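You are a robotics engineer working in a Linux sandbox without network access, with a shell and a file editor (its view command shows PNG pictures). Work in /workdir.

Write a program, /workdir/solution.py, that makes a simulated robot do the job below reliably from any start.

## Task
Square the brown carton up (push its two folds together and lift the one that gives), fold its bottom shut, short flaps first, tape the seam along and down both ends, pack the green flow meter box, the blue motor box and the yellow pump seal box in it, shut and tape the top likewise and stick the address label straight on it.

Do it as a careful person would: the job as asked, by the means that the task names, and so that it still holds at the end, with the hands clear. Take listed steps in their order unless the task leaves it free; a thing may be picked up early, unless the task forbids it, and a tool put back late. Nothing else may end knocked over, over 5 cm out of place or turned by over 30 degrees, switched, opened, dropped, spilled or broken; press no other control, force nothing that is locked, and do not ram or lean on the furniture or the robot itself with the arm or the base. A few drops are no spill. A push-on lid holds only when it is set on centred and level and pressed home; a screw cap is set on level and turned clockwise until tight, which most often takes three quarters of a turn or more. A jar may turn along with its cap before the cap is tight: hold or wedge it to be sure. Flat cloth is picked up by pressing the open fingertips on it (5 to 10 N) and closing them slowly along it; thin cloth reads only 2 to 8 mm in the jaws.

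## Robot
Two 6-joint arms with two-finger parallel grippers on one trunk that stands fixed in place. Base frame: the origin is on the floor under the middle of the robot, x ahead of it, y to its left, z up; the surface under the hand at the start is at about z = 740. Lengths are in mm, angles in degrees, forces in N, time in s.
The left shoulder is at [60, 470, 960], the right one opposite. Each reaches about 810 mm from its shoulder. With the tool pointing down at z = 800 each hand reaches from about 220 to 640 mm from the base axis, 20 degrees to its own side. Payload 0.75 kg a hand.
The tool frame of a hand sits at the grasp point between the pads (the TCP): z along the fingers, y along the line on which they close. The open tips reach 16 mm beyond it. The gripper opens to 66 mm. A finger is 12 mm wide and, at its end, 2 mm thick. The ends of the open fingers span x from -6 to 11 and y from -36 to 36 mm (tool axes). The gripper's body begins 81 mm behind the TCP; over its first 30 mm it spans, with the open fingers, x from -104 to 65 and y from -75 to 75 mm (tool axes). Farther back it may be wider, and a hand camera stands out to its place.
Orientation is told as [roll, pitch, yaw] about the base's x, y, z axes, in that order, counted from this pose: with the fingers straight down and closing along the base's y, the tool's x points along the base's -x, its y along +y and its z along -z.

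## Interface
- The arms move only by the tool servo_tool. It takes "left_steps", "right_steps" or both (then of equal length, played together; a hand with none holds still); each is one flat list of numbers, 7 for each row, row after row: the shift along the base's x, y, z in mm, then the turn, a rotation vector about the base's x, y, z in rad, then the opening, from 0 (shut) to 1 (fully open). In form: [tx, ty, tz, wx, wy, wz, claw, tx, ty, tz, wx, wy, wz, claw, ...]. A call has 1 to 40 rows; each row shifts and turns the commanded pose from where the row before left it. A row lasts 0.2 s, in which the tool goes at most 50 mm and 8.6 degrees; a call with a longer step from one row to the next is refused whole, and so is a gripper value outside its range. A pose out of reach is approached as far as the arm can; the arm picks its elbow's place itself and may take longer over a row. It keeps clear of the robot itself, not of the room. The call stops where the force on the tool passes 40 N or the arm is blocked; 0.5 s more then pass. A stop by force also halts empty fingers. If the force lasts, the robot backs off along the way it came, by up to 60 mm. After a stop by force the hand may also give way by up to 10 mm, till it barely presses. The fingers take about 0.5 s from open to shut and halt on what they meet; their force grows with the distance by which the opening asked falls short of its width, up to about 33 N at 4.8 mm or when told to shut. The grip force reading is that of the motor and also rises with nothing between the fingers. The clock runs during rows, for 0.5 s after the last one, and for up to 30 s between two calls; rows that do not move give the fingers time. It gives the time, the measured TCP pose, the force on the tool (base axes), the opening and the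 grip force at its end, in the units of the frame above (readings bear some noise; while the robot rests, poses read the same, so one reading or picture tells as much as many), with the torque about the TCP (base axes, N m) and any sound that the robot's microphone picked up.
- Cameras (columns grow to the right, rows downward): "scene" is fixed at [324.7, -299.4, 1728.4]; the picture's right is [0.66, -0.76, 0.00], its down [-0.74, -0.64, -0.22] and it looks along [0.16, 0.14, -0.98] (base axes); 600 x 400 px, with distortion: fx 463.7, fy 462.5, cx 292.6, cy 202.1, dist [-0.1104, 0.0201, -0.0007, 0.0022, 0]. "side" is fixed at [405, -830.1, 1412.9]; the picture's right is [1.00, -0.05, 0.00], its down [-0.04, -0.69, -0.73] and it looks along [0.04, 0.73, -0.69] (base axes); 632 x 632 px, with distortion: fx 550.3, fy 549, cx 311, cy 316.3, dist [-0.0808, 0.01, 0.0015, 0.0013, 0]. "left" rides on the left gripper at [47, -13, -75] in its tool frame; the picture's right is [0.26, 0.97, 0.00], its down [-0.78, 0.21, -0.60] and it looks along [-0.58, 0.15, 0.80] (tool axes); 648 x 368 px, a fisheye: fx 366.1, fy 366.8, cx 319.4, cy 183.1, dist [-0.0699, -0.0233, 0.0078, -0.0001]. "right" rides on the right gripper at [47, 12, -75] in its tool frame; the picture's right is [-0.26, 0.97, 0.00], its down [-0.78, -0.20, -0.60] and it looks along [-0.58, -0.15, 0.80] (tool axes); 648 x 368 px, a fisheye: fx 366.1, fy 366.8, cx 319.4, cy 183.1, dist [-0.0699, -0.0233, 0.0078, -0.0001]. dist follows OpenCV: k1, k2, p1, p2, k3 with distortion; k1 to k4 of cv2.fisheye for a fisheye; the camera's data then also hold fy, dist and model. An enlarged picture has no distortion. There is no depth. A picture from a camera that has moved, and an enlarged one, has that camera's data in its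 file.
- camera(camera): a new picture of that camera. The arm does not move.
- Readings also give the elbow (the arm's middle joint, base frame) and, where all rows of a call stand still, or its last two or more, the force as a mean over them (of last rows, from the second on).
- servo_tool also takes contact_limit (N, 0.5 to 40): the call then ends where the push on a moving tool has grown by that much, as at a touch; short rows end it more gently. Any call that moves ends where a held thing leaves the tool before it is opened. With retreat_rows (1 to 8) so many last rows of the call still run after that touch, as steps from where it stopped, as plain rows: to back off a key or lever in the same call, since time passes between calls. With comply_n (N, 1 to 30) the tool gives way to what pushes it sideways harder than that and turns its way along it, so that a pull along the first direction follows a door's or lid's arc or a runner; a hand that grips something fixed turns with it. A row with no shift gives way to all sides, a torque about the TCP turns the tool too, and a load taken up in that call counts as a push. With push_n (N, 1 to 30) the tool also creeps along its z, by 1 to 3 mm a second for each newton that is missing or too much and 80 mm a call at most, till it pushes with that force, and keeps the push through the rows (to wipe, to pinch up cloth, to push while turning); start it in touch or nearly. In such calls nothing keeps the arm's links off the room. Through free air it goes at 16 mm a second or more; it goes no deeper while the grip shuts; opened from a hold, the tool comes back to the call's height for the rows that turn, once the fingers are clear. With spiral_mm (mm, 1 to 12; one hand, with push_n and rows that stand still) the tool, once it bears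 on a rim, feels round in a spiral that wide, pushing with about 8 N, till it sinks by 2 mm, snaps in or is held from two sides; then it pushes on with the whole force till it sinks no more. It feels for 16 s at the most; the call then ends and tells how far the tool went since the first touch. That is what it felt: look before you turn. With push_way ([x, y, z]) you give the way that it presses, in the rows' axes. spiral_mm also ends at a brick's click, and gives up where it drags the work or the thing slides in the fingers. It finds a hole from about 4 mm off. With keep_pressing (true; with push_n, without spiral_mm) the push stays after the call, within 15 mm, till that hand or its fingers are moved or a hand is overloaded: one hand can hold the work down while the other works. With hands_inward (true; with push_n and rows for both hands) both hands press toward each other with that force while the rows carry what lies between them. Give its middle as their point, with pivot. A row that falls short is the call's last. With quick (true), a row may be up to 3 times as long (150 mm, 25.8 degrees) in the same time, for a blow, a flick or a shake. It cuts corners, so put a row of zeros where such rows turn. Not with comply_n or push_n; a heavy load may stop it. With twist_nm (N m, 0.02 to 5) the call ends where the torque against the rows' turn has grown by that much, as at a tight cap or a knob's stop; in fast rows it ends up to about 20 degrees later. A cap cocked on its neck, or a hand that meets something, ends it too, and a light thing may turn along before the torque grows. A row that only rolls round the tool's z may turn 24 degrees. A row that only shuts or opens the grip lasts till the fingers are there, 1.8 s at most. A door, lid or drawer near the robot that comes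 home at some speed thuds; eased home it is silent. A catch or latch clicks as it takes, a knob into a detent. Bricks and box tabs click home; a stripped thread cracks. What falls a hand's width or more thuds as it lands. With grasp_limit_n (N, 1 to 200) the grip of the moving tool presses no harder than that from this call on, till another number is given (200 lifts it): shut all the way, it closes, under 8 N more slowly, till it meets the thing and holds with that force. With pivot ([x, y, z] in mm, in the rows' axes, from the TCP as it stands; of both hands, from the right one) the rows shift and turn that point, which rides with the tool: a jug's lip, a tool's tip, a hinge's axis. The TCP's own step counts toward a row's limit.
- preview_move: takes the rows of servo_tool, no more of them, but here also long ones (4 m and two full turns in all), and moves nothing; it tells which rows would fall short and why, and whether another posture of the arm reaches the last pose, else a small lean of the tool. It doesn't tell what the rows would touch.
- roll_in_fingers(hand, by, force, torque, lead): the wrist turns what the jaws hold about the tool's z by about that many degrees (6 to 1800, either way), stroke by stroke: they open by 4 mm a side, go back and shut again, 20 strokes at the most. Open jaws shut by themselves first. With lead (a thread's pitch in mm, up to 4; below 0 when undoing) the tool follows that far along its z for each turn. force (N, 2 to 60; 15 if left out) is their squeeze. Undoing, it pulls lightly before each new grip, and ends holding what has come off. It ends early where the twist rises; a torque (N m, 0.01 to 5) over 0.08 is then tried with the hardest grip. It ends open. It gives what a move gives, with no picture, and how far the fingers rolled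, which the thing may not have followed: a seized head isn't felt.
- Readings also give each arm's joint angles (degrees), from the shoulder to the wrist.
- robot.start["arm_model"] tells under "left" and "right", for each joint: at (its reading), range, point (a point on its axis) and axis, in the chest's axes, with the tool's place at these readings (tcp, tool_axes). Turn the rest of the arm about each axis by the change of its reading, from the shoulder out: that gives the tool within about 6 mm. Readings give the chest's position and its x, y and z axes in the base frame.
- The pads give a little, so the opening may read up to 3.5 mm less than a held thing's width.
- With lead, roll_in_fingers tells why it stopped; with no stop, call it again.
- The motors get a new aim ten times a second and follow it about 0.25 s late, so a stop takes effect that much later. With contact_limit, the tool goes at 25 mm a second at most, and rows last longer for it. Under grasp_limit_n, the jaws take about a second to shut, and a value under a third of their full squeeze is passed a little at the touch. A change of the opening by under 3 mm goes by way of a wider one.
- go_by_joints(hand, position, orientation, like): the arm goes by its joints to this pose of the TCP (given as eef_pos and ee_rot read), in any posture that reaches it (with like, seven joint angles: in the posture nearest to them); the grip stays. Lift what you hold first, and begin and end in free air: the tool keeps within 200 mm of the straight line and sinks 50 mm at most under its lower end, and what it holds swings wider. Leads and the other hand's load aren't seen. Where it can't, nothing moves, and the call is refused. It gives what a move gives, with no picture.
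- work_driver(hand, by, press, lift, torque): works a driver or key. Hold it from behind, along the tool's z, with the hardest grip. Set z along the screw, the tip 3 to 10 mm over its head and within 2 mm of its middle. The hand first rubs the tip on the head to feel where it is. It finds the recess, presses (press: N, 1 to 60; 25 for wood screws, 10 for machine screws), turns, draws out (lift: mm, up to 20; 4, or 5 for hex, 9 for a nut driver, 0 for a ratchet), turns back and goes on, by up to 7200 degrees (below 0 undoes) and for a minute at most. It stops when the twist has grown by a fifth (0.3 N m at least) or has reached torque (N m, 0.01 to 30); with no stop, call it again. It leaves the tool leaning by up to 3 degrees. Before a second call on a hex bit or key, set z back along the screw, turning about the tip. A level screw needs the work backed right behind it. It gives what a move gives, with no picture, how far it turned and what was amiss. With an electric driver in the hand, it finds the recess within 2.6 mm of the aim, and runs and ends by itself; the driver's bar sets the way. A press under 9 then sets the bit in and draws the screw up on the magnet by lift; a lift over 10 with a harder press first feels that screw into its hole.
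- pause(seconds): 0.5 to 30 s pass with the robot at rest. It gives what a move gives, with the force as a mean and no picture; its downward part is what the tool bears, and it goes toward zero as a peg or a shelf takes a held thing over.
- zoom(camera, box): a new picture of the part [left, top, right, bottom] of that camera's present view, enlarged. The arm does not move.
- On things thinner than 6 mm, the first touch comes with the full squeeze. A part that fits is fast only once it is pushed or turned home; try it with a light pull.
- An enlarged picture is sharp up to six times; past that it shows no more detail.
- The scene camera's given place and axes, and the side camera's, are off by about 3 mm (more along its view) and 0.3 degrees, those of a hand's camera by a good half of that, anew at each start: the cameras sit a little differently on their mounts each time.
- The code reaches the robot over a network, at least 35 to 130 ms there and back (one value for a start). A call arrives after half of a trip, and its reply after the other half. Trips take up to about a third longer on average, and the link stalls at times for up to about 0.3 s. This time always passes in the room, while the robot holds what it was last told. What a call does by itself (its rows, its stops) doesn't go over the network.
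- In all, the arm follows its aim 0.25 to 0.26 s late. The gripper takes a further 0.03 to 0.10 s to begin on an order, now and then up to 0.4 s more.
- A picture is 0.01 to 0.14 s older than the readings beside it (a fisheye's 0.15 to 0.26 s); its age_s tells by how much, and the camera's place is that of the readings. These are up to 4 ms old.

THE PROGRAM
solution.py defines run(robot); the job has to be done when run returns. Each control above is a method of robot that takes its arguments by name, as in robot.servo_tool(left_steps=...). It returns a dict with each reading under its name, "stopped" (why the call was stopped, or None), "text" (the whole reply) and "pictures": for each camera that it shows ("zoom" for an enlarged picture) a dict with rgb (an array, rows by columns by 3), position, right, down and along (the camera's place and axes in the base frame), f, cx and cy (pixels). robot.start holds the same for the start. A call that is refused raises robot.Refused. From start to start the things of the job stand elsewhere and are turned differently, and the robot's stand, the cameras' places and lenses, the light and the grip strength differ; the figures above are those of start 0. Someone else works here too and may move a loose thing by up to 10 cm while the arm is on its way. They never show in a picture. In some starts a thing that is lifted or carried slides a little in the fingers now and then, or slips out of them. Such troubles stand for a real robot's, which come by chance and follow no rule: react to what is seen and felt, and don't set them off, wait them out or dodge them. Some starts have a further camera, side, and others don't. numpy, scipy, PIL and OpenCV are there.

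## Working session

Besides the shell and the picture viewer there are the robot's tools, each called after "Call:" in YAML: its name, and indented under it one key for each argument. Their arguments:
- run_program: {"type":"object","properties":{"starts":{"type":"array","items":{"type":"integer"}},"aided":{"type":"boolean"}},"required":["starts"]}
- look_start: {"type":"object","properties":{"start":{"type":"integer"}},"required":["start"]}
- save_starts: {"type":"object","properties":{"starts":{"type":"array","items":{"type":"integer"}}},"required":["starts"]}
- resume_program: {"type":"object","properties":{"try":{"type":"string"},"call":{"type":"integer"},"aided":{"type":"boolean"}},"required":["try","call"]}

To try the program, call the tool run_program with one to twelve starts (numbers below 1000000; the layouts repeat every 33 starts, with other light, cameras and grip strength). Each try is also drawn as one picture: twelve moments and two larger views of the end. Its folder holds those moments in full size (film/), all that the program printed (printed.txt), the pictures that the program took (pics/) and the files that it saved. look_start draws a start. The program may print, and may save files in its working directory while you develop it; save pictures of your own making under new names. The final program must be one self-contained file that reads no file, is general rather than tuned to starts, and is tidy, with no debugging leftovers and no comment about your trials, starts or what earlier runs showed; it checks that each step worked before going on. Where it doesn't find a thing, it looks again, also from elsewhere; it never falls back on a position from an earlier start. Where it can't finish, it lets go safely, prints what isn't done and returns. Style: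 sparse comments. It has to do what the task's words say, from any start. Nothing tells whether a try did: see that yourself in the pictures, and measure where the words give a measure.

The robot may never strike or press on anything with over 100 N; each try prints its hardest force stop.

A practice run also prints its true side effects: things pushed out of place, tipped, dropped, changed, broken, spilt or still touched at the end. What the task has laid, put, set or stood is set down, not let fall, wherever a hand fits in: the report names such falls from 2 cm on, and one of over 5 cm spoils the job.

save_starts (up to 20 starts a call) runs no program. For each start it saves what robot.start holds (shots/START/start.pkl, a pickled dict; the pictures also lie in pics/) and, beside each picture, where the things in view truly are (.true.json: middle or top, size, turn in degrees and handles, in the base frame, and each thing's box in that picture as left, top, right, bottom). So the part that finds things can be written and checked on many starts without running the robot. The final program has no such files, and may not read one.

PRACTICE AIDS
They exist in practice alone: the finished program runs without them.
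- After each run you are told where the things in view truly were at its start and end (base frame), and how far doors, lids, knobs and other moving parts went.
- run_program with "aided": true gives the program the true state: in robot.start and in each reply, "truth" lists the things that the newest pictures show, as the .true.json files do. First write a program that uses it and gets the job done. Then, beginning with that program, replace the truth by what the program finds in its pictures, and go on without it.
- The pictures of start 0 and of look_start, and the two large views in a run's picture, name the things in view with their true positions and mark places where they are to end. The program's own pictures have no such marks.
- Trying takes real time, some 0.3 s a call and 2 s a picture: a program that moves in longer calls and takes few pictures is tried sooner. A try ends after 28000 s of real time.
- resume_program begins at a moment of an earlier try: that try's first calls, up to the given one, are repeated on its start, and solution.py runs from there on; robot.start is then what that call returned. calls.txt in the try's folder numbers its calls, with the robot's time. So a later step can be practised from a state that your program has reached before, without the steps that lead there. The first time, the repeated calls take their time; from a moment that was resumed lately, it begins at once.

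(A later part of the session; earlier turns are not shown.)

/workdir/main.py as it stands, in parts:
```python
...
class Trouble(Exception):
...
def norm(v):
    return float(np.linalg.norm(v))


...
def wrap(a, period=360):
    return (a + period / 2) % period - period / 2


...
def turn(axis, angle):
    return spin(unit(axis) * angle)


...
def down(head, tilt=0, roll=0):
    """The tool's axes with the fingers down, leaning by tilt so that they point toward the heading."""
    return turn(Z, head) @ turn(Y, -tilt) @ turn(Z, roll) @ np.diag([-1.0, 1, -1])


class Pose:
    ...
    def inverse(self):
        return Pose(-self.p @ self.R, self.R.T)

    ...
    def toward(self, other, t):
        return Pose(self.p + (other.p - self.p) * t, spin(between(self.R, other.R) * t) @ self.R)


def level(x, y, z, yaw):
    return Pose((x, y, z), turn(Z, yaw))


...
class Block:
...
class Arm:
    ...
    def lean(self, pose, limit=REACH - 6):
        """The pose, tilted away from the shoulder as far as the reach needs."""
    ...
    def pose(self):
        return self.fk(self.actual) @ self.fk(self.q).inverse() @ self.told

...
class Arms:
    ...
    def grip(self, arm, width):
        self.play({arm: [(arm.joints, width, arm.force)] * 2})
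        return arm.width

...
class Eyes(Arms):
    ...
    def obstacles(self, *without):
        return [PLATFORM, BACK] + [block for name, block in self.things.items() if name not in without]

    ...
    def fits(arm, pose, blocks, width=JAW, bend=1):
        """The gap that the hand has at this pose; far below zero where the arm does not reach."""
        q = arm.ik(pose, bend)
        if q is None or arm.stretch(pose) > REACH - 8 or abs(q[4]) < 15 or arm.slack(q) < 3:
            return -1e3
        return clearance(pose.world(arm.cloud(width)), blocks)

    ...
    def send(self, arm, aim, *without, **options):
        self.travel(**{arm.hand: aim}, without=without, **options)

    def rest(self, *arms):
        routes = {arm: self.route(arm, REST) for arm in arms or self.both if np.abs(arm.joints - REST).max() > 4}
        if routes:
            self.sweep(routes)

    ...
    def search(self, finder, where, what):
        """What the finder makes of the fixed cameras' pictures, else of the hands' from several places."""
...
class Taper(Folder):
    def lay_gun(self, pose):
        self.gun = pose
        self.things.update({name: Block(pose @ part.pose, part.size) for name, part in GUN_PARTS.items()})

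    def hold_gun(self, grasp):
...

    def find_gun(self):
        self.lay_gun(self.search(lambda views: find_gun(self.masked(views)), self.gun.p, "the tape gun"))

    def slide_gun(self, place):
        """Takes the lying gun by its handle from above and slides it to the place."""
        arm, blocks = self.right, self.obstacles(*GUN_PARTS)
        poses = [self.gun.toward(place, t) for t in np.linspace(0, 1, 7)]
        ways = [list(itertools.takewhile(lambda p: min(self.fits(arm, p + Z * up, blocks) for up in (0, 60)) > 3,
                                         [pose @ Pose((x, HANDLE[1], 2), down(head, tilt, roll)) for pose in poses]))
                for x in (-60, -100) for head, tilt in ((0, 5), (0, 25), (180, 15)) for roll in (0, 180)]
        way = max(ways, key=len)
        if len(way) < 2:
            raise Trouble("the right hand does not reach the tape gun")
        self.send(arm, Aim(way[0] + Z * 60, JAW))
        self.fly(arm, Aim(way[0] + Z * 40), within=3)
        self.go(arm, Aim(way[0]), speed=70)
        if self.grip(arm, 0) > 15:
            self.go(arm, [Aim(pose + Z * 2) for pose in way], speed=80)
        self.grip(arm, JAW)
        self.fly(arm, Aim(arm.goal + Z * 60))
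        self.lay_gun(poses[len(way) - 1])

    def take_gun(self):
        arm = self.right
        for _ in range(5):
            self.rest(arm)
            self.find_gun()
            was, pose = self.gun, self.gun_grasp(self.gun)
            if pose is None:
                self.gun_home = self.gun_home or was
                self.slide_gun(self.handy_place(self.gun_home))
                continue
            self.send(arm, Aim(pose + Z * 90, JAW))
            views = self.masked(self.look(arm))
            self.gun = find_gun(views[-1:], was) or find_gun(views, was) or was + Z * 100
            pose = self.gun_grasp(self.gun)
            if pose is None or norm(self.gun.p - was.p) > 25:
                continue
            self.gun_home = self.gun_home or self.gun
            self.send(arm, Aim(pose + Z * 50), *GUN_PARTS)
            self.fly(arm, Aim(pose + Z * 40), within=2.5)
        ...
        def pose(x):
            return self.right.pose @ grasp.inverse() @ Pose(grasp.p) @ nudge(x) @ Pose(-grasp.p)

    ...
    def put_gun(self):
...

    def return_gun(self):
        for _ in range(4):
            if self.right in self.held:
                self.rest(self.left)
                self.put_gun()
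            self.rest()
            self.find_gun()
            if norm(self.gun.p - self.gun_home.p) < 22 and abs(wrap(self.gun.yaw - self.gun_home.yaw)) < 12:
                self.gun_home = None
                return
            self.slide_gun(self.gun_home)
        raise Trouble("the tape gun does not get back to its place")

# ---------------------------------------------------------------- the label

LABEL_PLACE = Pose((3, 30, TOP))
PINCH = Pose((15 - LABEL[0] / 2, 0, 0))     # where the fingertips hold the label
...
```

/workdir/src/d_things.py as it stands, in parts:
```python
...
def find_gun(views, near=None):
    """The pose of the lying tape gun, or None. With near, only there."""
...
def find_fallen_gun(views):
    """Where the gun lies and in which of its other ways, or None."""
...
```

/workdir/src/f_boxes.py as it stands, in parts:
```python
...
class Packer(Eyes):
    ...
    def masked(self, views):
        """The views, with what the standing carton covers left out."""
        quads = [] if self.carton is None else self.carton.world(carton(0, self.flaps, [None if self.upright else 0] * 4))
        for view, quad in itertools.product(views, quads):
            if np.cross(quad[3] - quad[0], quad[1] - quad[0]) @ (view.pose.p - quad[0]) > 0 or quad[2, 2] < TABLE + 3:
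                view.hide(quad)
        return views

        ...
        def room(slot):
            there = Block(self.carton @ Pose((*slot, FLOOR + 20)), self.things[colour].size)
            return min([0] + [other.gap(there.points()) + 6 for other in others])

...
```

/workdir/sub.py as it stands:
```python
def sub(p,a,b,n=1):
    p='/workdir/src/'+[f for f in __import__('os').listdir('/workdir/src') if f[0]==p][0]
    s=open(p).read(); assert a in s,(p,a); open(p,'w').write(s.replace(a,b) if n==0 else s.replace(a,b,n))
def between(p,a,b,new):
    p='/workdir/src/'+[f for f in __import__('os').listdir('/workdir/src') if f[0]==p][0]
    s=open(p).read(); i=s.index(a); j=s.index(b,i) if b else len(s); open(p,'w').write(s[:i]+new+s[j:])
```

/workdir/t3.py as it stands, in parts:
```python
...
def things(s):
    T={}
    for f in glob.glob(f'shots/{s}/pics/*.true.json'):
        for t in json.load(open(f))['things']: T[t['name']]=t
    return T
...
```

```bash
cd /workdir; cat src/b_arms.py src/e_eyes.py
```

```text
# ---------------------------------------------------------------- the arms

UPPER, ELBOW_SET, FORE, HAND, TIP, JAW = 305.9, 11.31, 300.0, 199.7, 16.0, 66.0
REACH = 599.0
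LIMITS = vec([-172, -101, 6, -172, -102, -172], [172, 68, 174, 172, 123, 172])
STIFFNESS = vec(70, 250, 180, 28, 45, 6.5) * np.pi / 180     # N m per degree
FRICTION = vec(0.27, 0.66, 0.5, 0.22, 0.15, 0.36)            # degrees by which a joint trails
SAG = vec(0, 3.3, 1.3, 5.3, 3.5, 0)                          # degrees per metre of lever
REST = vec(-25, -18, 112, 0, 80, 0)
BODY = [frustum((-22, 28, -76, 76, -78), (-22, 28, -76, 76, -110), (3, 8, 2)),
        frustum((28, 62, -28, 28, -74), (28, 62, -28, 28, -96), (2, 3, 2)),
        frustum((-107, -54, -27, 27, -93), (-117, -30, -27, 27, -116), (4, 3, 2)),
        frustum((-100, -30, -27, 27, -126), (-80, -30, -27, 27, -136), (3, 3, 2)),
        frustum((-35, 35, -35, 35, -110), (-35, 35, -35, 35, -225), (3, 3, 5))]

Aim = namedtuple("Aim", "pose width force", defaults=(None, NONE))


def tips(point, R, width=None, force=NONE):
    return Aim(Pose(point - TIP * R[:, 2], R), width, force)


def series(steps):
    return {hand: [step[hand] for step in steps] for hand in steps[0]}


def fingers(width):
    w = width / 2
    one = frustum((-6, 6, w, w + 2, TIP), (-28, 28, w, w + 30, -56), (3, 2, 7))
    return [one, one * (1, -1, 1)]


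def reading(reply, hand):
    roll, pitch, yaw = reply[hand + "_ee_rot"]
    return Pose(reply[hand + "_eef_pos"], turn(Z, yaw) @ turn(Y, pitch) @ turn(X, roll) @ down(0))


class Arm:
    """One arm. Its true joint angles differ from the read ones by a bias and a flex, both found from pictures."""

    def __init__(self, hand, reply):
        self.hand, self.side = hand, 1 if hand == "right" else -1
        self.shoulder = vec(*reply["arm_model"][hand]["point"][1]) + reply["chest position"]
        self.error, self.way = np.zeros(10), np.zeros(6)
        self.take_up()
        self.read(reply)
        self.lens = self.told.inverse() @ camera_pose(reply["pictures"][hand])
        self.opening = self.width
        self.anchor()

    def take_up(self, points=np.zeros((0, 3)), weight=0.0, nose=NONE):
        """Notes what the hand holds: points through it, its weight, and the point with which it presses."""
        self.carried, self.weight, self.nose = points, weight, nose

    def read(self, reply):
        self.told = reading(reply, self.hand)
        self.q = np.delete(vec(*reply[self.hand + "_joint angles"]), 2)
        self.width = reply[self.hand + "_width"]

    def chain(self, q):
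        """The tool's pose, and a point and the axis of each joint."""
        waist = turn(Z, self.side * q[0])
        elbow = self.shoulder + waist @ (sin(q[1] + ELBOW_SET), 0, cos(q[1] + ELBOW_SET)) * UPPER
        fore = waist @ turn(Y, q[1] + q[2]) @ turn(Z, self.side * q[3])
        wrist = elbow + fore[:, 2] * FORE
        R = fore @ turn(Y, q[4]) @ turn(Z, self.side * q[5])
        return (Pose(wrist + R[:, 2] * HAND, R), vec(self.shoulder, self.shoulder, elbow, wrist, wrist, wrist),
                vec(Z * self.side, waist[:, 1], waist[:, 1], fore[:, 2] * self.side, fore[:, 1], R[:, 2] * self.side))

    def fk(self, q):
        return self.chain(q)[0]

    def stretch(self, pose):
        return norm(pose(0, 0, -HAND) - self.shoulder)

    def ik(self, pose, bend=1):
        """Joint angles with the wrist bent the given way, or None."""
        w = pose(0, 0, -HAND) - self.shoulder
        d = norm(w)
        if not 150 < d < REACH + 3:
            return None
        lift = 90 - np.degrees(np.arcsin(w[2] / d))
        upper = lift - np.degrees(np.arccos((UPPER ** 2 + d * d - FORE ** 2) / (2 * UPPER * d))) - ELBOW_SET
        fore = lift + np.degrees(np.arccos((FORE ** 2 + d * d - UPPER ** 2) / (2 * FORE * d)))
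        M = (turn(Z, heading(w)) @ turn(Y, fore)).T @ pose.R
        q = vec(self.side * heading(w), upper, fore - upper, self.side * heading(bend * M[:, 2]),
                bend * np.degrees(np.arccos(np.clip(M[2, 2], -1, 1))),
                self.side * heading(bend * M[2] * (-1, 1, 1)))
        return q if self.slack(q) > 0 else None

    def slack(self, q):
        """How far the joints are from their ends and the wrist from straight."""
        read = q - self.error[:6]
        return min((read - LIMITS[0]).min(), (LIMITS[1] - read).min(), read[4] * np.sign(q[4]) - 5)

    def lean(self, pose, limit=REACH - 6):
        """The pose, tilted away from the shoulder as far as the reach needs."""
        axis = np.cross(pose.p - self.shoulder, Z)
        for angle in range(0, 70, 2):
            leaning = Pose(pose.p, turn(axis, angle) @ pose.R)
            if self.stretch(leaning) < limit:
                break
        return leaning

    def levers(self, q):
        pose, points, axis = self.chain(q)
        elbow, wrist, hand = points[2], points[3], pose(0, 0, 90 - HAND)
        masses = vec(hand, (elbow + wrist + hand) / 3, (wrist + hand) / 2, hand, hand, hand)
        return (np.cross(masses - points, -Z) * axis).sum(1) / 1000

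    def bias(self, levers, error=None):
        error = self.error if error is None else error
        return error[:6] + np.r_[0, error[6:10], 0] * (levers - (0, 0.3, 0.2, 0, 0, 0))

    @property
    def actual(self):
        return self.q + self.bias(self.levers(self.q))

    @property
    def pose(self):
        return self.fk(self.actual) @ self.fk(self.q).inverse() @ self.told

    @property
    def tip(self):
        return self.pose(0, 0, TIP)

    def cloud(self, width=None):
        return np.vstack(BODY + fingers(self.opening if width is None else width) + [self.carried])

    def give(self, q, force):
        """How far the joints' commands lie from q while the tool is there and exerts the force, friction aside."""
        (pose, points, axis), levers = self.chain(q), self.levers(q)
        moment = np.cross(pose(*self.nose) - points, force) + np.cross(pose(*self.nose / 3) - points, Z * self.weight)
        torque = (moment * axis).sum(1) / 1000
        return torque / STIFFNESS - SAG * levers - self.bias(levers)

    def anchor(self):
        """At rest in free air the readings tell where the command stands."""
        self.joints, self.force = self.actual, NONE
        self.drive = self.joints + self.give(self.joints, NONE)
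        self.sent = self.fk(self.drive + FRICTION * self.way)

    def command(self, q, force):
        drive = q + self.give(q, force)
        self.way = np.clip(self.way + (drive - self.drive) / 0.08, -1, 1)
        self.joints, self.force, self.drive = q, force, drive
        return self.fk(drive + FRICTION * self.way)

    @property
    def goal(self):
        return self.fk(self.joints)


class Arms:
    def __init__(self, robot):
        self.robot = robot
        self.left, self.right = (Arm(hand, robot.start) for hand in HANDS)
        self.both = (self.left, self.right)
        self.heard = ""

    def take(self, reply):
        for arm in self.both:
            arm.read(reply)
        self.heard += " ".join(re.findall(r"heard.*", reply["text"]))
        return reply

    def wait(self, seconds):
        self.take(self.robot.pause(seconds=seconds))

    def play(self, tracks, **options):
        """Runs lists of (joints, width, force), an entry to a row. False if the call was stopped."""
        poses = {arm: [arm.sent] + [arm.command(q, force) for q, _, force in track] for arm, track in tracks.items()}
        rows = {arm: [] for arm in tracks}
        for i in range(len(next(iter(tracks.values())))):
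            steps = {arm: (P[i + 1].p - P[i].p, between(P[i].R, P[i + 1].R)) for arm, P in poses.items()}
            n = int(max(max(norm(shift) / 49.5, norm(angle) / 8.5) for shift, angle in steps.values())) + 1
            for arm, (shift, angle) in steps.items():
                rows[arm] += [np.r_[shift / n, np.radians(angle) / n, np.clip(tracks[arm][i][1] / JAW, 0, 1)]] * n
        for first in range(0, len(next(iter(rows.values()))), 40):
            steps = {arm.hand + "_steps": np.ravel(r[first:first + 40]).tolist() for arm, r in rows.items()}
            stopped = self.take(self.robot.servo_tool(**steps, **options))["stopped"]
            if stopped:
                found = re.search(r"row (\d+)", stopped)
                for arm, r in rows.items():
                    self.halted(arm, r[:first + (int(found[1]) if found else 1)], "row's line" in stopped)
                if "left the tool" in stopped:
                    raise Slipped("a thing slipped out of the fingers")
                if "as was asked" not in stopped:
                    raise Trouble("the %s" % stopped.split(";")[0].replace("stopped", "arm stopped", 1))
                return False
        for arm in tracks:
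            arm.sent, arm.opening = poses[arm][-1], tracks[arm][-1][1]
        return True

    @staticmethod
    def halted(arm, rows, on_line):
        sent = arm.sent
        for row in rows:
            sent = Pose(sent.p + row[:3], spin(np.degrees(row[3:6])) @ sent.R)
        line = rows[-1][:3]
        arm.anchor()
        arm.opening = rows[-1][6] * JAW
        arm.sent = sent + line * ((arm.told.p - sent.p) @ line) / (line @ line + 1e-9) if on_line else arm.told

    def move(self, left=None, right=None, speed=120, rate=36, **options):
        """Takes each hand along straight lines through its aims. Lists for two hands are played together."""
        ways = {arm: way if isinstance(way, list) else [way] for arm, way in zip(self.both, (left, right)) if way}
        last = {arm: Aim(arm.goal, arm.opening, arm.force) for arm in ways}
        tracks = {arm: [] for arm in ways}
        for i in range(max(map(len, ways.values()))):
            aims = {arm: way[min(i, len(way) - 1)] for arm, way in ways.items()}
            n = int(max(max(norm(a.pose.p - last[arm].pose.p) / speed, norm(a.force - last[arm].force) / 25,
                            norm(between(last[arm].pose.R, a.pose.R)) / rate) for arm, a in aims.items()) * 5) + 1
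            for arm, aim in aims.items():
                was = last[arm]
                last[arm] = aim = aim._replace(width=was.width if aim.width is None else aim.width)
                for t in np.arange(1, n + 1) / n:
                    q = arm.ik(arm.lean(was.pose.toward(aim.pose, t), REACH), np.sign(arm.joints[4]))
                    if q is None or np.abs(q - (tracks[arm][-1][0] if tracks[arm] else arm.joints)).max() > 60:
                        raise Trouble("the %s hand cannot reach %s" % (arm.hand, aim.pose.p.round()))
                    tracks[arm].append((q, aim.width, was.force + (aim.force - was.force) * t))
        return self.play(tracks, **options)

    def go(self, arm, way, **options):
        return self.move(**{arm.hand: way}, **options)

    def glide(self, left=None, right=None, within=None, **options):
        """A move that ends in free air; with a tolerance, what is left of the error is taken out."""
        ways = {arm: way for arm, way in zip(self.both, (left, right)) if way}
        for _ in range(3):
            self.move(**{arm.hand: way for arm, way in ways.items()}, **options)
            goals = {arm: arm.goal for arm in ways}
            for arm in ways:
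                arm.anchor()
            ways = {arm: Aim(g) for arm, g in goals.items() if within and norm(g.p - arm.pose.p) > within}
            if not ways:
                break

    def fly(self, arm, way, **options):
        self.glide(**{arm.hand: way}, **options)

    def sweep(self, routes, speed=210, rate=38):
        """Takes arms through lists of joint angles, in free air."""
        tracks = {arm: [] for arm in routes}
        for arm, route in routes.items():
            for q0, q1 in zip([arm.joints] + route, route):
                P = [arm.fk(q) for q in np.linspace(q0, q1, 6)]
                n = int(25 * max(max(norm(b.p - a.p) / speed, norm(between(a.R, b.R)) / rate)
                                 for a, b in zip(P, P[1:]))) + 1
                tracks[arm] += [(q, arm.opening, NONE) for q in np.linspace(q0, q1, n + 1)[1:]]
        n = max(map(len, tracks.values())) + 1
        self.play({arm: track + track[-1:] * (n - len(track)) for arm, track in tracks.items()})
        for arm in routes:
            arm.anchor()

    def grip(self, arm, width):
        self.play({arm: [(arm.joints, width, arm.force)] * 2})
        return arm.width

# ---------------------------------------------------------------- looking and finding the way

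class Eyes(Arms):
    def __init__(self, robot):
        super().__init__(robot)
        self.mounts = {name: np.zeros(6) for name in robot.start["pictures"]}
        self.greys = {}
        self.things = {}

    def placed(self, view, mount, error=None):
        if view.name not in HANDS:
            return view.told @ nudge(mount)
        arm = getattr(self, view.name)
        return arm.fk(view.q + arm.bias(view.levers, error)) @ view.lens @ nudge(mount)

    def view(self, name):
        view = View(name, self.robot.camera(camera=name)["pictures"][name], self.greys.get(name))
        for arm in self.both:
            if arm.hand == name:
                view.q, view.levers, view.lens = arm.q, arm.levers(arm.q), arm.fk(arm.q).inverse() @ view.told
        view.pose = self.placed(view, self.mounts[name])
        for arm in self.both:
            tool, joints, _ = arm.chain(arm.actual)
            for part in fingers(arm.width) + BODY * (name != arm.hand):
                view.hide(tool.world(part))
            for ends in (joints[1:3], joints[2:4]) * (name != arm.hand):
                view.hide(np.vstack([cuboid((66, 66, 66), end).reshape(-1, 3) for end in ends]))
        return view

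    def look(self, *arms):
        return [self.view(name) for name in [*sorted(set(self.mounts) - set(HANDS)), *(arm.hand for arm in arms)]]

    @staticmethod
    def steepest(views):
        return [max(views, key=lambda view: unit(view.pose.p - (430, -200, TABLE))[2])]

    def obstacles(self, *without):
        return [PLATFORM, BACK] + [block for name, block in self.things.items() if name not in without]

    def room(self, arm, route, blocks):
        """The least gap that the hand keeps on its way through these joint angles."""
        cloud, gap = arm.cloud(), 1e3
        for q0, q1 in zip(route, route[1:]):
            for q in np.linspace(q0, q1, int(np.abs(q1 - q0).max() / 4) + 2)[1:]:
                gap = min(gap, clearance(arm.fk(q).world(cloud), blocks))
        return gap

    @staticmethod
    def fits(arm, pose, blocks, width=JAW, bend=1):
        """The gap that the hand has at this pose; far below zero where the arm does not reach."""
        q = arm.ik(pose, bend)
        if q is None or arm.stretch(pose) > REACH - 8 or abs(q[4]) < 15 or arm.slack(q) < 3:
            return -1e3
        return clearance(pose.world(arm.cloud(width)), blocks)

    def route(self, arm, goal, *without):
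        """Joint angles that lead to the goal, over the things and clear of the other hand."""
        start, other = arm.joints, self.right if arm is self.left else self.left
        blocks = self.obstacles(*without) + [TABLE_TOP, Block(other.pose @ Pose((-28, 0, -110)), (190, 160, 250))]
        need = min(20, *(clearance(arm.fk(q).world(arm.cloud()), blocks) - 4 for q in (start, goal)))
        ups = [[arm.ik(arm.lean(arm.fk(q) + Z * up), np.sign(q[4])) for up in (70, 130, 185, 240)] for q in (start, goal)]
        routes = [[]] + [[q] for pair in zip(*ups) for q in pair] + [list(pair) for pair in zip(*ups)]
        routes += [[a, REST * (1, 1, 1, 1, np.sign(goal[4]), 1), b] for a, b in zip(*ups)]
        best = None
        for via in (r for r in routes if all(q is not None for q in r)):
            gap = self.room(arm, [start] + via + [goal], blocks)
            if gap >= need:
                return via + [goal]
            best = max(best or (gap, via), (gap, via), key=lambda r: r[0])
        if best[0] < min(need, 0):
            raise Trouble("the %s hand has no free way to %s" % (arm.hand, arm.fk(goal).p.round()))
        return best[1] + [goal]

    def travel(self, left=None, right=None, without=(), **options):
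        routes = {}
        for arm, aim in zip(self.both, (left, right)):
            if aim:
                goal = arm.ik(arm.lean(aim.pose, REACH), np.sign(arm.joints[4]))
                if goal is None:
                    raise Trouble("the %s hand cannot reach %s" % (arm.hand, aim.pose.p.round()))
                routes[arm] = self.route(arm, goal, *without)
                arm.opening = arm.opening if aim.width is None else aim.width
        self.sweep(routes, **options)

    def send(self, arm, aim, *without, **options):
        self.travel(**{arm.hand: aim}, without=without, **options)

    def rest(self, *arms):
        routes = {arm: self.route(arm, REST) for arm in arms or self.both if np.abs(arm.joints - REST).max() > 4}
        if routes:
            self.sweep(routes)

    def outlooks(self, arm, target, count):
        """Postures on the arm's own side, as unlike as can be, in which its camera faces the target."""
        found = []
        for x, y, z, roll in itertools.product((230, 330, 430, 530), (100, 220, 340), (980, 1070, 1160),
                                               (-70, -35, 0, 35, 70)):
            eye = vec(x, -70 - arm.side * y, z)
            along = unit(target - eye)
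            pose = Pose(eye, turn(along, roll) @ axes(along, -Z)) @ arm.lens.inverse()
            q, cloud = arm.ik(pose), pose.world(arm.cloud())
            if q is None or q[4] < 20 or np.abs(q[3::2]).max() > 115 or q[1] < -30 or norm(target - eye) > 560:
                continue
            own_side = (-arm.side * (cloud[:, 1] + 70)).min() > 25
            if own_side and cloud[:, 2].min() > self.skyline() + 50 and cloud[:, 0].max() < 640:
                found.append(q)
        chosen = [arm.joints]
        while found and len(chosen) <= count:
            chosen.append(max(found, key=lambda q: min(norm((q - c) * (1.5, 1.5, 1.5, 1, 1, 0.5)) for c in chosen)))
        tour = chosen[:1]
        while len(tour) < len(chosen):
            tour.append(min((q for q in chosen if not any(q is t for t in tour)), key=lambda q: norm(q - tour[-1])))
        return tour[1:]

    def skyline(self):
        return max([TABLE + 95] + [block.pose.p[2] + block.size[2] / 2 for block in self.things.values()])

    def search(self, finder, where, what):
        """What the finder makes of the fixed cameras' pictures, else of the hands' from several places."""
        views = self.look()
        found = finder(views)
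        for arm in sorted(self.both, key=lambda a: norm(a.shoulder - where)) if found is None else ():
            for q in self.outlooks(arm, where, 3):
                self.sweep({arm: self.route(arm, q)})
                found = finder([self.view(arm.hand)] + views)
                if found is not None:
                    break
            self.rest(arm)
            if found is not None:
                return found
            views = self.look()
        found = finder(views) if found is None else found
        if found is None:
            raise Trouble("cannot find " + what)
        return found

    def calibrate(self, views, flat, boxes):
        """Finds the errors of the arms and of the cameras' mounts that make all views of the things agree."""
        spread = {name: [1.5] * 3 + [0.2] * 3 + [2, 1, 1, 3.5, 3, 3.5] + [2] * 4 if name in HANDS
                  else [3, 3, 6, 0.3, 0.3, 0.3] for name in self.mounts}
        ends = np.cumsum([4 + 3 * len(boxes)] + [len(s) for s in spread.values()])
        part = {name: slice(a, b) for name, a, b in zip(spread, ends, ends[1:])}

        def model(x):
            return lying_model(x) + [box_model(colour, box.size, x[4 + 3 * i:])[0]
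                                     for i, (colour, box) in enumerate(boxes.items())]

        def placed(x, view):
            return self.placed(view, *np.split(x[part[view.name]], [6]))

        guess = np.r_[flat, [n for box in boxes.values() for n in (*box.pose.p[:2], box.pose.yaw)]]
        found = fit(views, model, np.r_[guess, np.zeros(ends[-1] - ends[0])],
                    [10, 10, 2, 0.1] + [10, 10, 5] * len(boxes) + sum(spread.values(), []),
                    (60, 45, 34, 24, 16, 10, 6, 5, 4), placed)
        if found.share < 0.75:
            return False
        for name in self.mounts:
            self.mounts[name] = found.x[part[name]][:6]
            self.greys[name] = tuple(np.median([v.grey[i] for v in views if v.name == name], 0) for i in (0, 1))
        for arm in self.both:
            arm.error = found.x[part[arm.hand]][6:]
            arm.anchor()
        return found
```

```bash
cd /workdir; cat src/a_geometry.py; cat src/j_label.py
```

```text
"""Squares, tapes, packs, shuts and labels the carton. Millimetres, degrees and newtons throughout."""
import contextlib
import copy
import itertools
import re
from collections import namedtuple

import cv2
import numpy as np

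X, Y, Z = np.eye(3)
NONE = np.zeros(3)
HANDS = ("left", "right")
TABLE = 740.0


class Trouble(Exception):
    pass


class Slipped(Trouble):
    pass


# ---------------------------------------------------------------- geometry

def vec(*v):
    return np.array(v, float)


def norm(v):
    return float(np.linalg.norm(v))


def unit(v):
    return v / norm(v)


def sin(a):
    return np.sin(np.radians(a))


def cos(a):
    return np.cos(np.radians(a))


def wrap(a, period=360):
    return (a + period / 2) % period - period / 2


def heading(v):
    return float(np.degrees(np.arctan2(v[1], v[0])))


def spin(v):
    return cv2.Rodrigues(np.radians(v))[0]


def turn(axis, angle):
    return spin(unit(axis) * angle)


def between(R0, R1):
    return np.degrees(cv2.Rodrigues(R1 @ R0.T)[0].ravel())


def axes(z, y):
    z = unit(z)
    y = unit(y - z * (y @ z))
    return np.column_stack([np.cross(y, z), y, z])


def down(head, tilt=0, roll=0):
    """The tool's axes with the fingers down, leaning by tilt so that they point toward the heading."""
    return turn(Z, head) @ turn(Y, -tilt) @ turn(Z, roll) @ np.diag([-1.0, 1, -1])


class Pose:
    def __init__(self, p, R=np.eye(3)):
        self.p, self.R = np.array(p, float), R
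        self.u, self.v, self.w = R.T

    def __call__(self, u, v=0, w=0):
        return self.p + self.R @ (u, v, w)

    def __matmul__(self, other):
        return Pose(self(*other.p), self.R @ other.R)

    def __add__(self, shift):
        return Pose(self.p + shift, self.R)

    def __sub__(self, shift):
        return Pose(self.p - shift, self.R)

    @property
    def yaw(self):
        return heading(self.u)

    def inverse(self):
        return Pose(-self.p @ self.R, self.R.T)

    def world(self, points):
        return points @ self.R.T + self.p

    def local(self, points):
        return (points - self.p) @ self.R

    def toward(self, other, t):
        return Pose(self.p + (other.p - self.p) * t, spin(between(self.R, other.R) * t) @ self.R)


def level(x, y, z, yaw):
    return Pose((x, y, z), turn(Z, yaw))


def nudge(x):
    return Pose(x[:3], spin(x[3:6]))


def cuboid(size, middle=NONE):
    face = vec([-1, -1, 1], [1, -1, 1], [1, 1, 1], [-1, 1, 1])
    return np.array([np.roll(face * (1, 1, s), k, 1) for k in range(3) for s in (1, -1)]) * size / 2 + middle


def frustum(low, high, n):
    """Points through the solid between two rectangles, each given as (x0, x1, y0, y1, z)."""
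    return np.array([(x, y, r[4]) for r in np.linspace(low, high, n[2])
                     for x in np.linspace(r[0], r[1], n[0]) for y in np.linspace(r[2], r[3], n[1])])


class Block:
    def __init__(self, pose, size):
        self.pose, self.size = pose, np.array(size, float)

    def gap(self, points):
        d = np.abs(self.pose.local(points)) - self.size / 2
        return float((np.linalg.norm(np.maximum(d, 0), axis=-1) + np.minimum(d.max(-1), 0)).min())

    def points(self):
        a, b, c = self.size / 2
        n = np.clip(self.size // 25 + 2, 2, 12).astype(int)
        return self.pose.world(frustum((-a, a, -b, b, -c), (-a, a, -b, b, c), n))


class Cluster(Block):
    """Blocks that lie within a bounding one."""

    def __init__(self, pose, size, parts):
        super().__init__(pose, size)
        self.parts = parts

    def gap(self, points):
        gap = super().gap(points)
        return gap if gap > 25 else clearance(points, self.parts)


def clearance(points, blocks):
    return min((b.gap(points) for b in blocks), default=1e3)


# ---------------------------------------------------------------- the label

LABEL_PLACE = Pose((3, 30, TOP))
PINCH = Pose((15 - LABEL[0] / 2, 0, 0))     # where the fingertips hold the label


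def label_pinch(place, hold, out=0, up=0, width=None, tilt=22):
    """Fingers above and below the label's near end; hold gives their turn from its length and which is on top."""
    way = turn(Z, hold[0]) @ place.u
    return tips(place(*PINCH.p) + Z * up - way * out, axes(way * cos(tilt) - Z * sin(tilt), Z * hold[1]), width)


def dab(place, u, v, up=0, force=0, width=0):
    R = down(place.yaw + 90, 22) if width else down(place.yaw + 116, 36)
    return tips(place(u, v, 3 + up), R, width, -Z * force)


class Labeller(Taper):
    def lay_label(self, pose):
        self.label = pose
        self.things["label"] = Block(pose - Z * 10, (LABEL[0] + 10, LABEL[1] + 10, 26))
        self.things["feeder"] = Block(pose @ Pose((33, 0, -37.5)), (120, 122, 75))

    def find_label(self):
        self.lay_label(self.search(lambda views: find_label(self.masked(views)), self.label.p, "the label"))

    def label_hold(self):
        """The way to pinch the label that leaves the hand most room, at the feeder and over the carton."""
        def room(hold):
            taking = [label_pinch(self.label, hold, *at) for at in ((0, 0), (45, 4), (85, 25), (85, 110))]
            laying = [label_pinch(self.carton @ LABEL_PLACE, hold, 0, up, tilt=30) for up in (8, 90)]
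            return min(14, *(self.fits(self.left, aim.pose, self.obstacles("label", "feeder", *also), 26)
                             for aims, also in ((taking, []), (laying, ["carton"])) for aim in aims))

        return max(itertools.product((0, -12, 12, -24, 24, -36, -48, -60, -72), (1, -1)), key=room)

    def take_label(self):
        left = self.left
        self.find_label()
        label, hold = self.label, self.label_hold()
        self.send(left, label_pinch(label, hold, 45, 4, 26))
        self.fly(left, label_pinch(label, hold, 30, 4), within=2)
        self.go(left, label_pinch(label, hold), speed=40)
        self.grip(left, 0)
        del self.things["label"]
        self.held[left] = "label", hold
        self.go(left, [label_pinch(label, hold, 20, 6), label_pinch(label, hold, 85, 25)], speed=40)
        self.fly(left, label_pinch(label, hold, 85, 110))

    def label_in_hand(self, hold):
        """How the label is shifted and turned about the pinch, or None if it has stayed on the feeder."""
        pinch = level(*self.left.tip, heading(self.left.pose.w)) @ Pose(NONE, turn(Y, 30) @ turn(Z, -hold[0]))

        def model(x):
            pose = pinch @ level(x[0], x[1], 0, x[2]) @ Pose(NONE, spin(vec(x[3], x[4], 0))) @ PINCH.inverse()
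            return [(pose.world(cuboid((*LABEL, 0))[:1]), "white")]

        views = self.look()
        for yaws, some in itertools.product(([0], [-30, -15, 15, 30]), each_and_all(views)):
            found = best_fit(some, model, [(0, 0, yaw, 0, 9) for yaw in yaws], (6, 8, 10, 3, 4))
            if found.share > 0.65 and found.length > 140:
                return level(*found.x[:2], 0, found.x[2] * (abs(found.x[2]) > 6))
        return None if find_label(self.masked(views)) else Pose(NONE)

    def lay_on(self, place, hold, shift):
        """Lowers the label's free end on the carton; the right hand pins it while the left lets go."""
        left, right = self.both
        held = place @ PINCH @ shift.inverse() @ PINCH.inverse()
        askew = sin(hold[0])

        def pinch(out, up, width=None):
            return label_pinch(held, hold, out, up + 4 * abs(askew), width, 30 - 15 * abs(askew))

        def pin(*how):
            return dab(place, 25, 22 * askew, *how)

        back = 12 - 7 * abs(askew)
        self.approach(right=dab(place, 30, -60, 70))
        self.fly(left, pinch(-back, 55), within=2)
        self.go(left, [pinch(-0.8 * back, 42), pinch(-0.25 * back, 22), pinch(0, 8)], speed=35)
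        self.fly(right, [pin(50), pin(20)], within=3)
        self.go(right, [pin(), pin(0, 5)], speed=40)
        self.go(left, pinch(0, 11, 10))
        self.release(left, 10)
        self.go(left, pinch(30, 14), speed=30)
        self.fly(left, pinch(70, 50))
        self.fly(right, pin(30))

    def stuck_label(self):
        """The label's pose on the carton, or None."""
        guesses = [(*self.carton(0, v, TOP), self.carton.yaw + yaw) for v in (30, 0) for yaw in (0, -25, 25)]
        for views in each_and_all(self.look()):
            found = best_fit(views, label_model, guesses, (15, 15, 0.5, 10))
            if found.share > 0.6 and found.length > 200:
                return level(*found.x)
        return None

    def smooth(self, place):
        for width, v in ((22, 0), (22, 26), (JAW, 26), (JAW, 0), (JAW, -26), (22, -26)):
            self.fly(self.right, dab(place, 0, v, 18, 0, width))
            self.go(self.right, [dab(place, 0, v, 0, 0, width), dab(place, 0, v, 0, 6, width)], speed=40)
            self.fly(self.right, dab(place, 0, v, 18, 0, width))
        self.fly(self.right, dab(place, 0, 0, 80, 0, 22))

    def stick_label(self):
        left = self.left
        for _ in range(4):
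            if left not in self.held:
                self.settle()
                label = "label" not in self.things and self.stuck_label()
                if label:
                    self.send(self.right, dab(label, 0, 0, 60, 0, 22))
                    self.smooth(label)
                    self.rest()
                    return
                self.take_label()
            hold = self.held[left][1]
            self.send(left, label_pinch(self.carton @ LABEL_PLACE, hold, 0, 90, tilt=30))
            self.see_carton()
            shift = self.label_in_hand(hold)
            if shift:
                self.lay_on(self.carton @ LABEL_PLACE, hold, shift)
            else:
                self.release(left, 26)
        raise Trouble("the label does not get on the carton")
```

```bash
cd /workdir; cat > ed5.py <<'EOF'
from sub import *
sub('i','''    def lay_gun(self, pose):
        self.gun = pose
        self.things.update({name: Block(pose @ part.pose, part.size) for name, part in GUN_PARTS.items()})
''','''    def lay_gun(self, pose, lie=FLAT_GUN):
        self.gun, self.lie = pose, lie
        self.things.update({name: Block(pose @ lie.pose @ part.pose, part.size) for name, part in GUN_PARTS.items()})
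''')
between('i','    def find_gun(self):','    def take_gun(self):','''    def find_gun(self):
        try:
            self.lay_gun(self.search(lambda views: find_gun(self.masked(views)), self.gun.p, "the tape gun"))
        except Trouble:
            self.lay_gun(*self.search(lambda views: find_fallen_gun(self.masked(views)), self.gun.p, "the tape gun"))

    def handle_way(self, poses):
        """The hand's poses on the lying gun's handle, as far along these poses of the gun as it has room."""
        blocks = self.obstacles(*GUN_PARTS) + [TABLE_TOP]

        def free(pose):
            return min(self.fits(self.right, pose @ Pose(-Z * back), blocks) for back in (0, 60)) > 3

        grasps = [Pose(self.lie.pose(x, HANDLE[1], 0) + Z * 2, down(head, tilt, roll))
                  for x in (-60, -100) for head, tilt in ((0, 5), (0, 25), (180, 15)) for roll in (0, 180)]
        return max((list(itertools.takewhile(free, (pose @ grasp for pose in poses))) for grasp in grasps), key=len)

    def lead_gun(self, poses):
        arm, way = self.right, self.handle_way(poses)
        if len(way) < 2:
            raise Trouble("the right hand does not reach the tape gun")
        self.send(arm, Aim(way[0] @ Pose(-Z * 60), JAW))
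        self.fly(arm, Aim(way[0] @ Pose(-Z * 40)), within=3)
        self.go(arm, Aim(way[0]), speed=70)
        if self.grip(arm, 0) > 15:
            self.go(arm, [Aim(pose + Z * 2) for pose in way], speed=80)
        self.grip(arm, JAW)
        self.fly(arm, [Aim(arm.goal @ Pose(-Z * 60)), Aim(arm.lean(arm.goal @ Pose(-Z * 60) + Z * 30))])
        self.lay_gun(poses[len(way) - 1], self.lie)

    def slide_gun(self, place):
        self.lead_gun([self.gun.toward(place, t) for t in np.linspace(0, 1, 7)])

    def tip_gun(self):
        """Tips the fallen gun over one edge, or slides it to where the hand has room for that."""
        edge = Pose((0, self.lie.edge, -29))

        def tipping(place):
            return [place @ edge @ Pose(NONE, turn(X, a)) @ edge.inverse() for a in np.linspace(0, self.lie.tip, 7)]

        places = [self.gun] + [level(455, y, TABLE + 29, 0) for y in (-470, -540, -400)]
        place = max(places, key=lambda p: len(self.handle_way(tipping(p))))
        if place is self.gun:
            self.lead_gun(tipping(place))
        else:
            self.slide_gun(place)

''')
between('i','    def return_gun(self):',None,'''    def return_gun(self):
        for _ in range(8):
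            if self.right in self.held:
                self.rest(self.left)
                self.put_gun()
            self.rest()
            self.find_gun()
            if self.lie.tip:
                self.tip_gun()
            elif norm(self.gun.p - self.gun_home.p) > 22 or abs(wrap(self.gun.yaw - self.gun_home.yaw)) > 12:
                self.slide_gun(self.gun_home)
            else:
                self.gun_home = None
                return
        raise Trouble("the tape gun does not get back to its place")
''')
EOF
./py ed5.py; ./mk; cat src/f_boxes.py
```

```text
# ---------------------------------------------------------------- the small boxes

SLOTS = {"green": (48, 41), "blue": (-34, 41), "yellow": (38, -41)}     # in the carton, along and across its seam
FLOOR = 4 - SHORT_HINGE
SHARED = Block(Pose((300, 20, TABLE)), (190, 420, 200))                 # where both hands reach
Carry = namedtuple("Carry", "arm grasp place opening")


def grasps(size):
    """Tool poses, in a box's own frame, that hold it by two sides near its top."""
    for yaw, (along, across) in zip((0, 90, 180, 270), (size[:2], size[1::-1]) * 2):
        for pitch, back in itertools.product((6, 14, 22, 30, 38, 46), np.arange(0, along / 2 - 15, 13)):
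            if across < JAW - 10:
                yield tips(vec(-back * cos(yaw), -back * sin(yaw), size[2] / 2 - 17), down(yaw, pitch)).pose


def pitch_of(grasp):
    return float(np.degrees(np.arccos(-grasp.w[2])))


def girth(box, grasp):
    return float(np.abs(grasp.v) @ box.size)


class Packer(Eyes):
    @property
    def upright(self):
        return self.carton.p[2] < TABLE + 2 * LONG_HINGE

    def masked(self, views):
        """The views, with what the standing carton covers left out."""
        quads = [] if self.carton is None else self.carton.world(carton(0, self.flaps, [None if self.upright else 0] * 4))
        for view, quad in itertools.product(views, quads):
            if np.cross(quad[3] - quad[0], quad[1] - quad[0]) @ (view.pose.p - quad[0]) > 0 or quad[2, 2] < TABLE + 3:
                view.hide(quad)
        return views

    def see_box(self, colour, views):
        near = self.things.pop(colour, None)
        where = near.pose.p if near else vec(420, 100, TABLE)

        def finder(some):
            return find_box(self.masked(some), colour, near)

        try:
            near = finder(views) or self.search(finder, where, "the %s box" % colour)
        finally:
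            self.things.update({colour: near} if near else {})
        return near

    def options(self, arm, colour, box=None, blocks=None):
        """The grasps that the hand has room for, each with its merit."""
        box, blocks = box or self.things[colour], blocks or self.obstacles(colour)
        if "label" in self.things and self.things["label"].gap(box.points() + Z * 30) < -3:
            return []
        found = [(min(self.fits(arm, box.pose @ grasp + Z * up, blocks) for up in (0, 35)), grasp)
                 for grasp in grasps(box.size)]
        return [(min(gap, 12) - abs(pitch_of(grasp) - 20) / 8 - norm(grasp(0, 0, TIP)[:2]) / 12, grasp)
                for gap, grasp in found if gap > self.leeway[colour]]

    def gettable(self, colour, box, *without):
        """Whether the left hand gets at the box there once the carton stands."""
        blocks = self.obstacles(colour, *without) + [self.work_block()]
        return any(merit > 2 for merit, _ in self.options(self.left, colour, box, blocks))

    def pressing(self, arm, points, width, name):
        """Aims that keep the fingertips on a thing as they go through these points, as far as the hand gets."""
        best = []
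        for tilt, swing in ((8, 0), (16, 0), (24, 0), (32, 0), (32, 25), (42, 30), (42, -30), (42, 0), (52, 35), (52, -35)):
            aims = []
            for point in points:
                aim = tips(point, down(heading(point - arm.shoulder) + swing * arm.side, tilt), width)
                if min(self.fits(arm, aim.pose + Z * up, self.obstacles(name), width) for up in (0, 40)) < 5:
                    break
                aims.append(aim)
            best = max(best, aims, key=len)
        return best

    def slide(self, ways, force):
        """Presses the fingertips on a thing and takes it along their ways."""
        def aims(i, up=0, press=0):
            return {hand: Aim(way[i].pose + Z * up, way[i].width, -Z * press) for hand, way in ways.items()}

        self.glide(**aims(0, 15), within=3)
        self.move(**series([aims(0), aims(0, 0, force)]), speed=60)
        pulls = {hand: [Aim(b.pose, b.width, force * (0.4 * shift / max(norm(shift), 3) - Z))
                        for a, b in zip(way, way[1:]) for shift in [b.pose.p - a.pose.p]] for hand, way in ways.items()}
        self.move(**pulls, speed=60, rate=20)
        self.move(**aims(-1, 0, force * 0.8))
        self.glide(**series([aims(-1, 3), aims(-1, 50)]))

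    def pull(self, colour):
        """Slides a box that no hand can grip to where one can. False if there is no such way."""
        box, blocks = self.things[colour], self.obstacles(colour)
        need = min(8, clearance(box.points(), blocks) - 1)
        for length, way in itertools.product((60, 90, 120, 40), (180, 160, 200, 140, 220, 120, 240, 90, 270)):
            path = [Block(box.pose + turn(Z, way) @ X * d, box.size) for d in np.linspace(0, length, 5)]
            if min(clearance(b.points(), blocks) for b in path) < need or path[-1].pose.p[0] < EDGE + 50:
                continue
            if all(any(self.options(arm, colour, b) for arm in self.both) for b in path[-2:]):
                for arm in self.both:
                    aims = self.pressing(arm, [b.pose(0, 0, b.size[2] / 2 + 3) for b in path], 0, colour)
                    if len(aims) == len(path):
                        self.send(arm, Aim(aims[0].pose + Z * 40, 0))
                        if norm(self.see_box(colour, self.look()).pose.p - box.pose.p) < 15:
                            self.slide({arm.hand: aims}, 5)
                            self.things[colour] = path[-1]
                        self.rest(arm)
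                        return True
        return False

    def plan_parking(self, colour, zones, for_right=False):
        """A move that takes the box out of the zones; the next one to be packed, to where the right hand gets at it."""
        box, blocks = self.things[colour], self.obstacles(colour)
        ways = sorted(((score, arm, grasp) for arm in self.both for score, grasp in self.options(arm, colour)),
                      key=lambda way: -way[0])
        handy = [grasp for grasp in grasps(box.size) if 20 < pitch_of(grasp) < 32 and norm(grasp(0, 0, TIP)[:2]) < 1]
        later = blocks + [self.work_block()]
        first = for_right or self.carton is None and colour == next(iter(SLOTS))
        spots = []
        for x, y in itertools.product(np.arange(EDGE + 30, 590, 18), np.arange(-100, 335, 18)):
            for twist in (0, -20, 20):
                place = level(x, y, box.pose.p[2], heading(vec(x, y, 0) - self.right.shoulder) + twist)
                points = Block(place, box.size).points()
                gap = clearance(points, blocks[2:])
                if gap > 14 and (for_right or norm(place.p - box.pose.p) > 25):
                    cost = norm(place.p - box.pose.p) + abs(twist) + 4000 * (clearance(points, zones) < 0)
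                    cost += 0 if for_right else 40 * max(0, 28 - gap)
                    if first:
                        cost += 3 * max(0, EDGE + 66 - x)
                        room = max(self.fits(self.right, place @ grasp, later) for grasp in handy)
                        cost += 1000 if room < 12 else 8 * max(0, 25 - room)
                    spots.append((cost + 500 * (not first and SHARED.gap(points) < 0), place))
        for cost, spot in sorted(spots, key=lambda s: s[0]):
            if for_right and cost >= 1000:
                break
            for (_, arm, grasp), twist in itertools.product(ways, (0, 180, 90, 270) if box.size[0] < JAW else (0, 180)):
                place = spot @ level(0, 0, 0, twist)
                if min(self.fits(arm, place @ grasp + Z * up, blocks) for up in (0, 50)) > 8:
                    parked = Block(place, box.size)
                    if (for_right or self.gettable(colour, parked) if cost < 4000 else arm is self.right
                            and any(merit > 5 for merit, _ in self.options(self.left, colour, parked))):
                        return Carry(arm, grasp, place, JAW)
                    break
        return None

    def free_slot(self, colour):
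        """The box's own place in the carton, or the freest one if another box has come to lie there."""
        others = [self.things[c] for c in BOXES if c != colour and self.packed(c)]

        def room(slot):
            there = Block(self.carton @ Pose((*slot, FLOOR + 20)), self.things[colour].size)
            return min([0] + [other.gap(there.points()) + 6 for other in others])

        u, v = SLOTS[colour]
        return max([(u * a * k, v * b) for k in (1, 1.25) for a in (1, -1) for b in (1, -1)], key=room)

    def plan_packing(self, colour):
        box, (u, v) = self.things[colour], self.free_slot(colour)
        blocks = self.obstacles(colour, "carton")[2:] + panels(self.carton, self.flaps)
        best = (-1e3, None)
        for score, grasp in self.options(self.right, colour):
            opening, facing = girth(box, grasp) + 9, heading(grasp.w * np.sign(u))
            for du, dv, roll, lean in itertools.product((-6, 0, 6), (-5, 0, 5), (14, 20), (22, 26, 30)):
                dip = (pitch_of(grasp) - lean) * np.sign(u)
                if abs(dip) > 13:
                    continue
                R = turn(X, roll * np.sign(v)) @ turn(Y, dip) @ turn(Z, -facing)
                place = self.carton @ Pose((u + du, v + dv, FLOOR + np.abs(R[2]) @ box.size / 2), R)
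                gap = min(self.fits(self.right, place @ grasp + Z * up, blocks, opening) for up in (0, 30))
                gap = min(gap, clearance(Block(place, box.size).points(), blocks), 9)
                merit = gap + score / 3 - abs(dip) / 6 + dv * np.sign(v) / 4
                if gap > -4 and merit > best[0]:
                    best = (merit, Carry(self.right, grasp, place, opening))
        return best[1]

    def pick(self, colour, arm, grasp):
        """Takes the box up. False if it was not where it had been seen, or did not come."""
        box = self.things[colour]
        pose = box.pose @ grasp
        back = -unit(pose.w * (1, 1, 0)) * (40 + 1.5 * pitch_of(grasp))
        hovers = [pose + Z * up + back * k for up in (65, 100, 150) for k in (1, 0.5, 0)]
        hover = max(hovers, key=lambda p: min(self.fits(arm, p, self.obstacles()), 18))
        self.send(arm, Aim(hover, JAW))
        views = self.look(arm)
        now = self.see_box(colour, views)
        close, found = fit_box(views[-1:], colour, [(*now.pose.p[:2], now.pose.yaw)], now.size)
        if found.share > 0.7 and found.length > 90:
            now = self.things[colour] = close
        if (now.size != box.size).any() or norm(now.pose.p - box.pose.p) > 14 or abs(wrap(now.pose.yaw - box.pose.yaw)) > 10:
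            return False
        pose = now.pose @ grasp
        self.fly(arm, [Aim(Pose((*pose.p[:2], hover.p[2]), pose.R)), Aim(pose + Z * 30)], within=2.5)
        self.go(arm, Aim(pose), speed=70)
        if abs(self.grip(arm, 0) + 1.5 - girth(box, grasp)) > 5:
            self.grip(arm, JAW)
            self.fly(arm, Aim(pose + Z * 60))
            return False
        self.origin = self.things.pop(colour).pose
        arm.take_up(grasp.local(Block(Pose(NONE), box.size).points()))
        self.held[arm] = colour, Block(grasp.inverse(), box.size)
        self.fly(arm, Aim(pose + Z * 35), speed=80)
        return True

    def put(self, arm, place, opening, height=35):
        colour, box = self.held[arm]
        pose = place @ box.pose.inverse()
        self.send(arm, Aim(pose + Z * height))
        self.fly(arm, Aim(pose + Z * min(height, 70)), within=2.5)
        self.go(arm, [Aim(pose + Z * 10), Aim(pose, None, -Z * 2)], speed=70)
        self.release(arm, opening)
        self.things[colour] = Block(level(*place.p[:2], box.size[2] / 2 + TABLE + 7 * (height > 50), place.yaw), box.size)
        self.fly(arm, [Aim(pose + Z * 30), Aim(pose + Z * max(height - 20, 60))], speed=100)

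    def release(self, arm, opening):
        self.grip(arm, opening)
        self.held.pop(arm, None)
        arm.take_up()

    def lose(self, arm, opening):
        """Notes that what the hand held now lies somewhere under it."""
        name, load = self.held[arm]
        if name in BOXES:
            self.things[name] = Block(level(*arm.pose.p[:2], TABLE + load.size[2] / 2, 0), load.size)
        self.release(arm, opening)

    def carry(self, colour, plan, height=35):
        arm, self.last_carried = plan.arm, colour
        try:
            if self.pick(colour, arm, plan.grasp):
                self.put(arm, plan.place, plan.opening, height)
        except Slipped:
            self.lose(arm, plan.opening)
            self.fly(arm, Aim(arm.lean(Pose((*arm.pose.p[:2], max(arm.pose.p[2], TABLE + height + 60)), arm.pose.R))))
        except Trouble:
            self.leeway[colour] = min(self.leeway[colour] + 4, 6)
            raise
        self.rest(arm)

    def first_parking(self, zones, but=None):
        colours = [c for c in BOXES if c != but and not self.packed(c) and (
            clearance(self.things[c].points(), zones) < -6
            or self.carton is None and not self.gettable(c, self.things[c], "carton", *BOXES))]
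        plans = [(colour, plan) for colour in colours for plan in [self.plan_parking(colour, zones)] if plan]
        return colours, min(plans, key=lambda p: p[1].arm is self.right, default=None)

    def clear_space(self, zones):
        for _ in range(12):
            views = self.look()
            for colour in BOXES:
                self.see_box(colour, views)
            in_the_way, move = self.first_parking(zones)
            if not in_the_way:
                return
            stuck = [c for c in in_the_way if not any(self.options(arm, c) for arm in self.both)]
            if not move and any(map(self.pull, stuck)):
                continue
            move = move or self.first_parking(zones + [SHARED])[1]
            if not move:
                break
            self.carry(*move)
        if min(clearance(self.things[colour].points(), zones) for colour in BOXES) < -20:
            raise Trouble("the boxes stay in the way")

    def packed(self, colour):
        if self.carton is None:
            return False
        inside = np.abs(self.carton.local(self.things[colour].pose.p))
        return inside[0] < LONG and inside[1] < SHORT

    def packing_move(self, colour):
        """What to carry next, and how, to get this box into the carton; None if there is no way."""
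        zones = [self.work_block()]
        plan = self.plan_packing(colour)
        if plan:
            return colour, plan, 190
        plan = self.plan_parking(colour, zones, for_right=True)
        if plan and norm((plan.place.p - self.things[colour].pose.p)[:2]) + abs(wrap(
                plan.place.yaw - self.things[colour].pose.yaw, 180)) > 12:
            return colour, plan
        hemmed = [] if self.options(self.left, colour) else [Block(self.things[colour].pose, (220, 220, 100))]
        return self.first_parking(zones + [SHARED] + hemmed, colour)[1]

    def pack(self):
        """The boxes in their order, unless a later one has to go first to make room."""
        order = list(SLOTS)
        for _ in range(18):
            views = self.look()
            for colour in BOXES:
                if not self.packed(colour) or colour == self.last_carried:
                    self.see_box(colour, views)
            order = [colour for colour in dict.fromkeys(order + list(SLOTS)) if not self.packed(colour)]
            if not order:
                return
            move = self.packing_move(order[0])
            if move:
                self.carry(*move)
            elif self.options(self.left, order[0]) or not self.pull(order[0]):
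                order = order[1:] + order[:1]
        raise Trouble("the boxes do not get into the carton")
```

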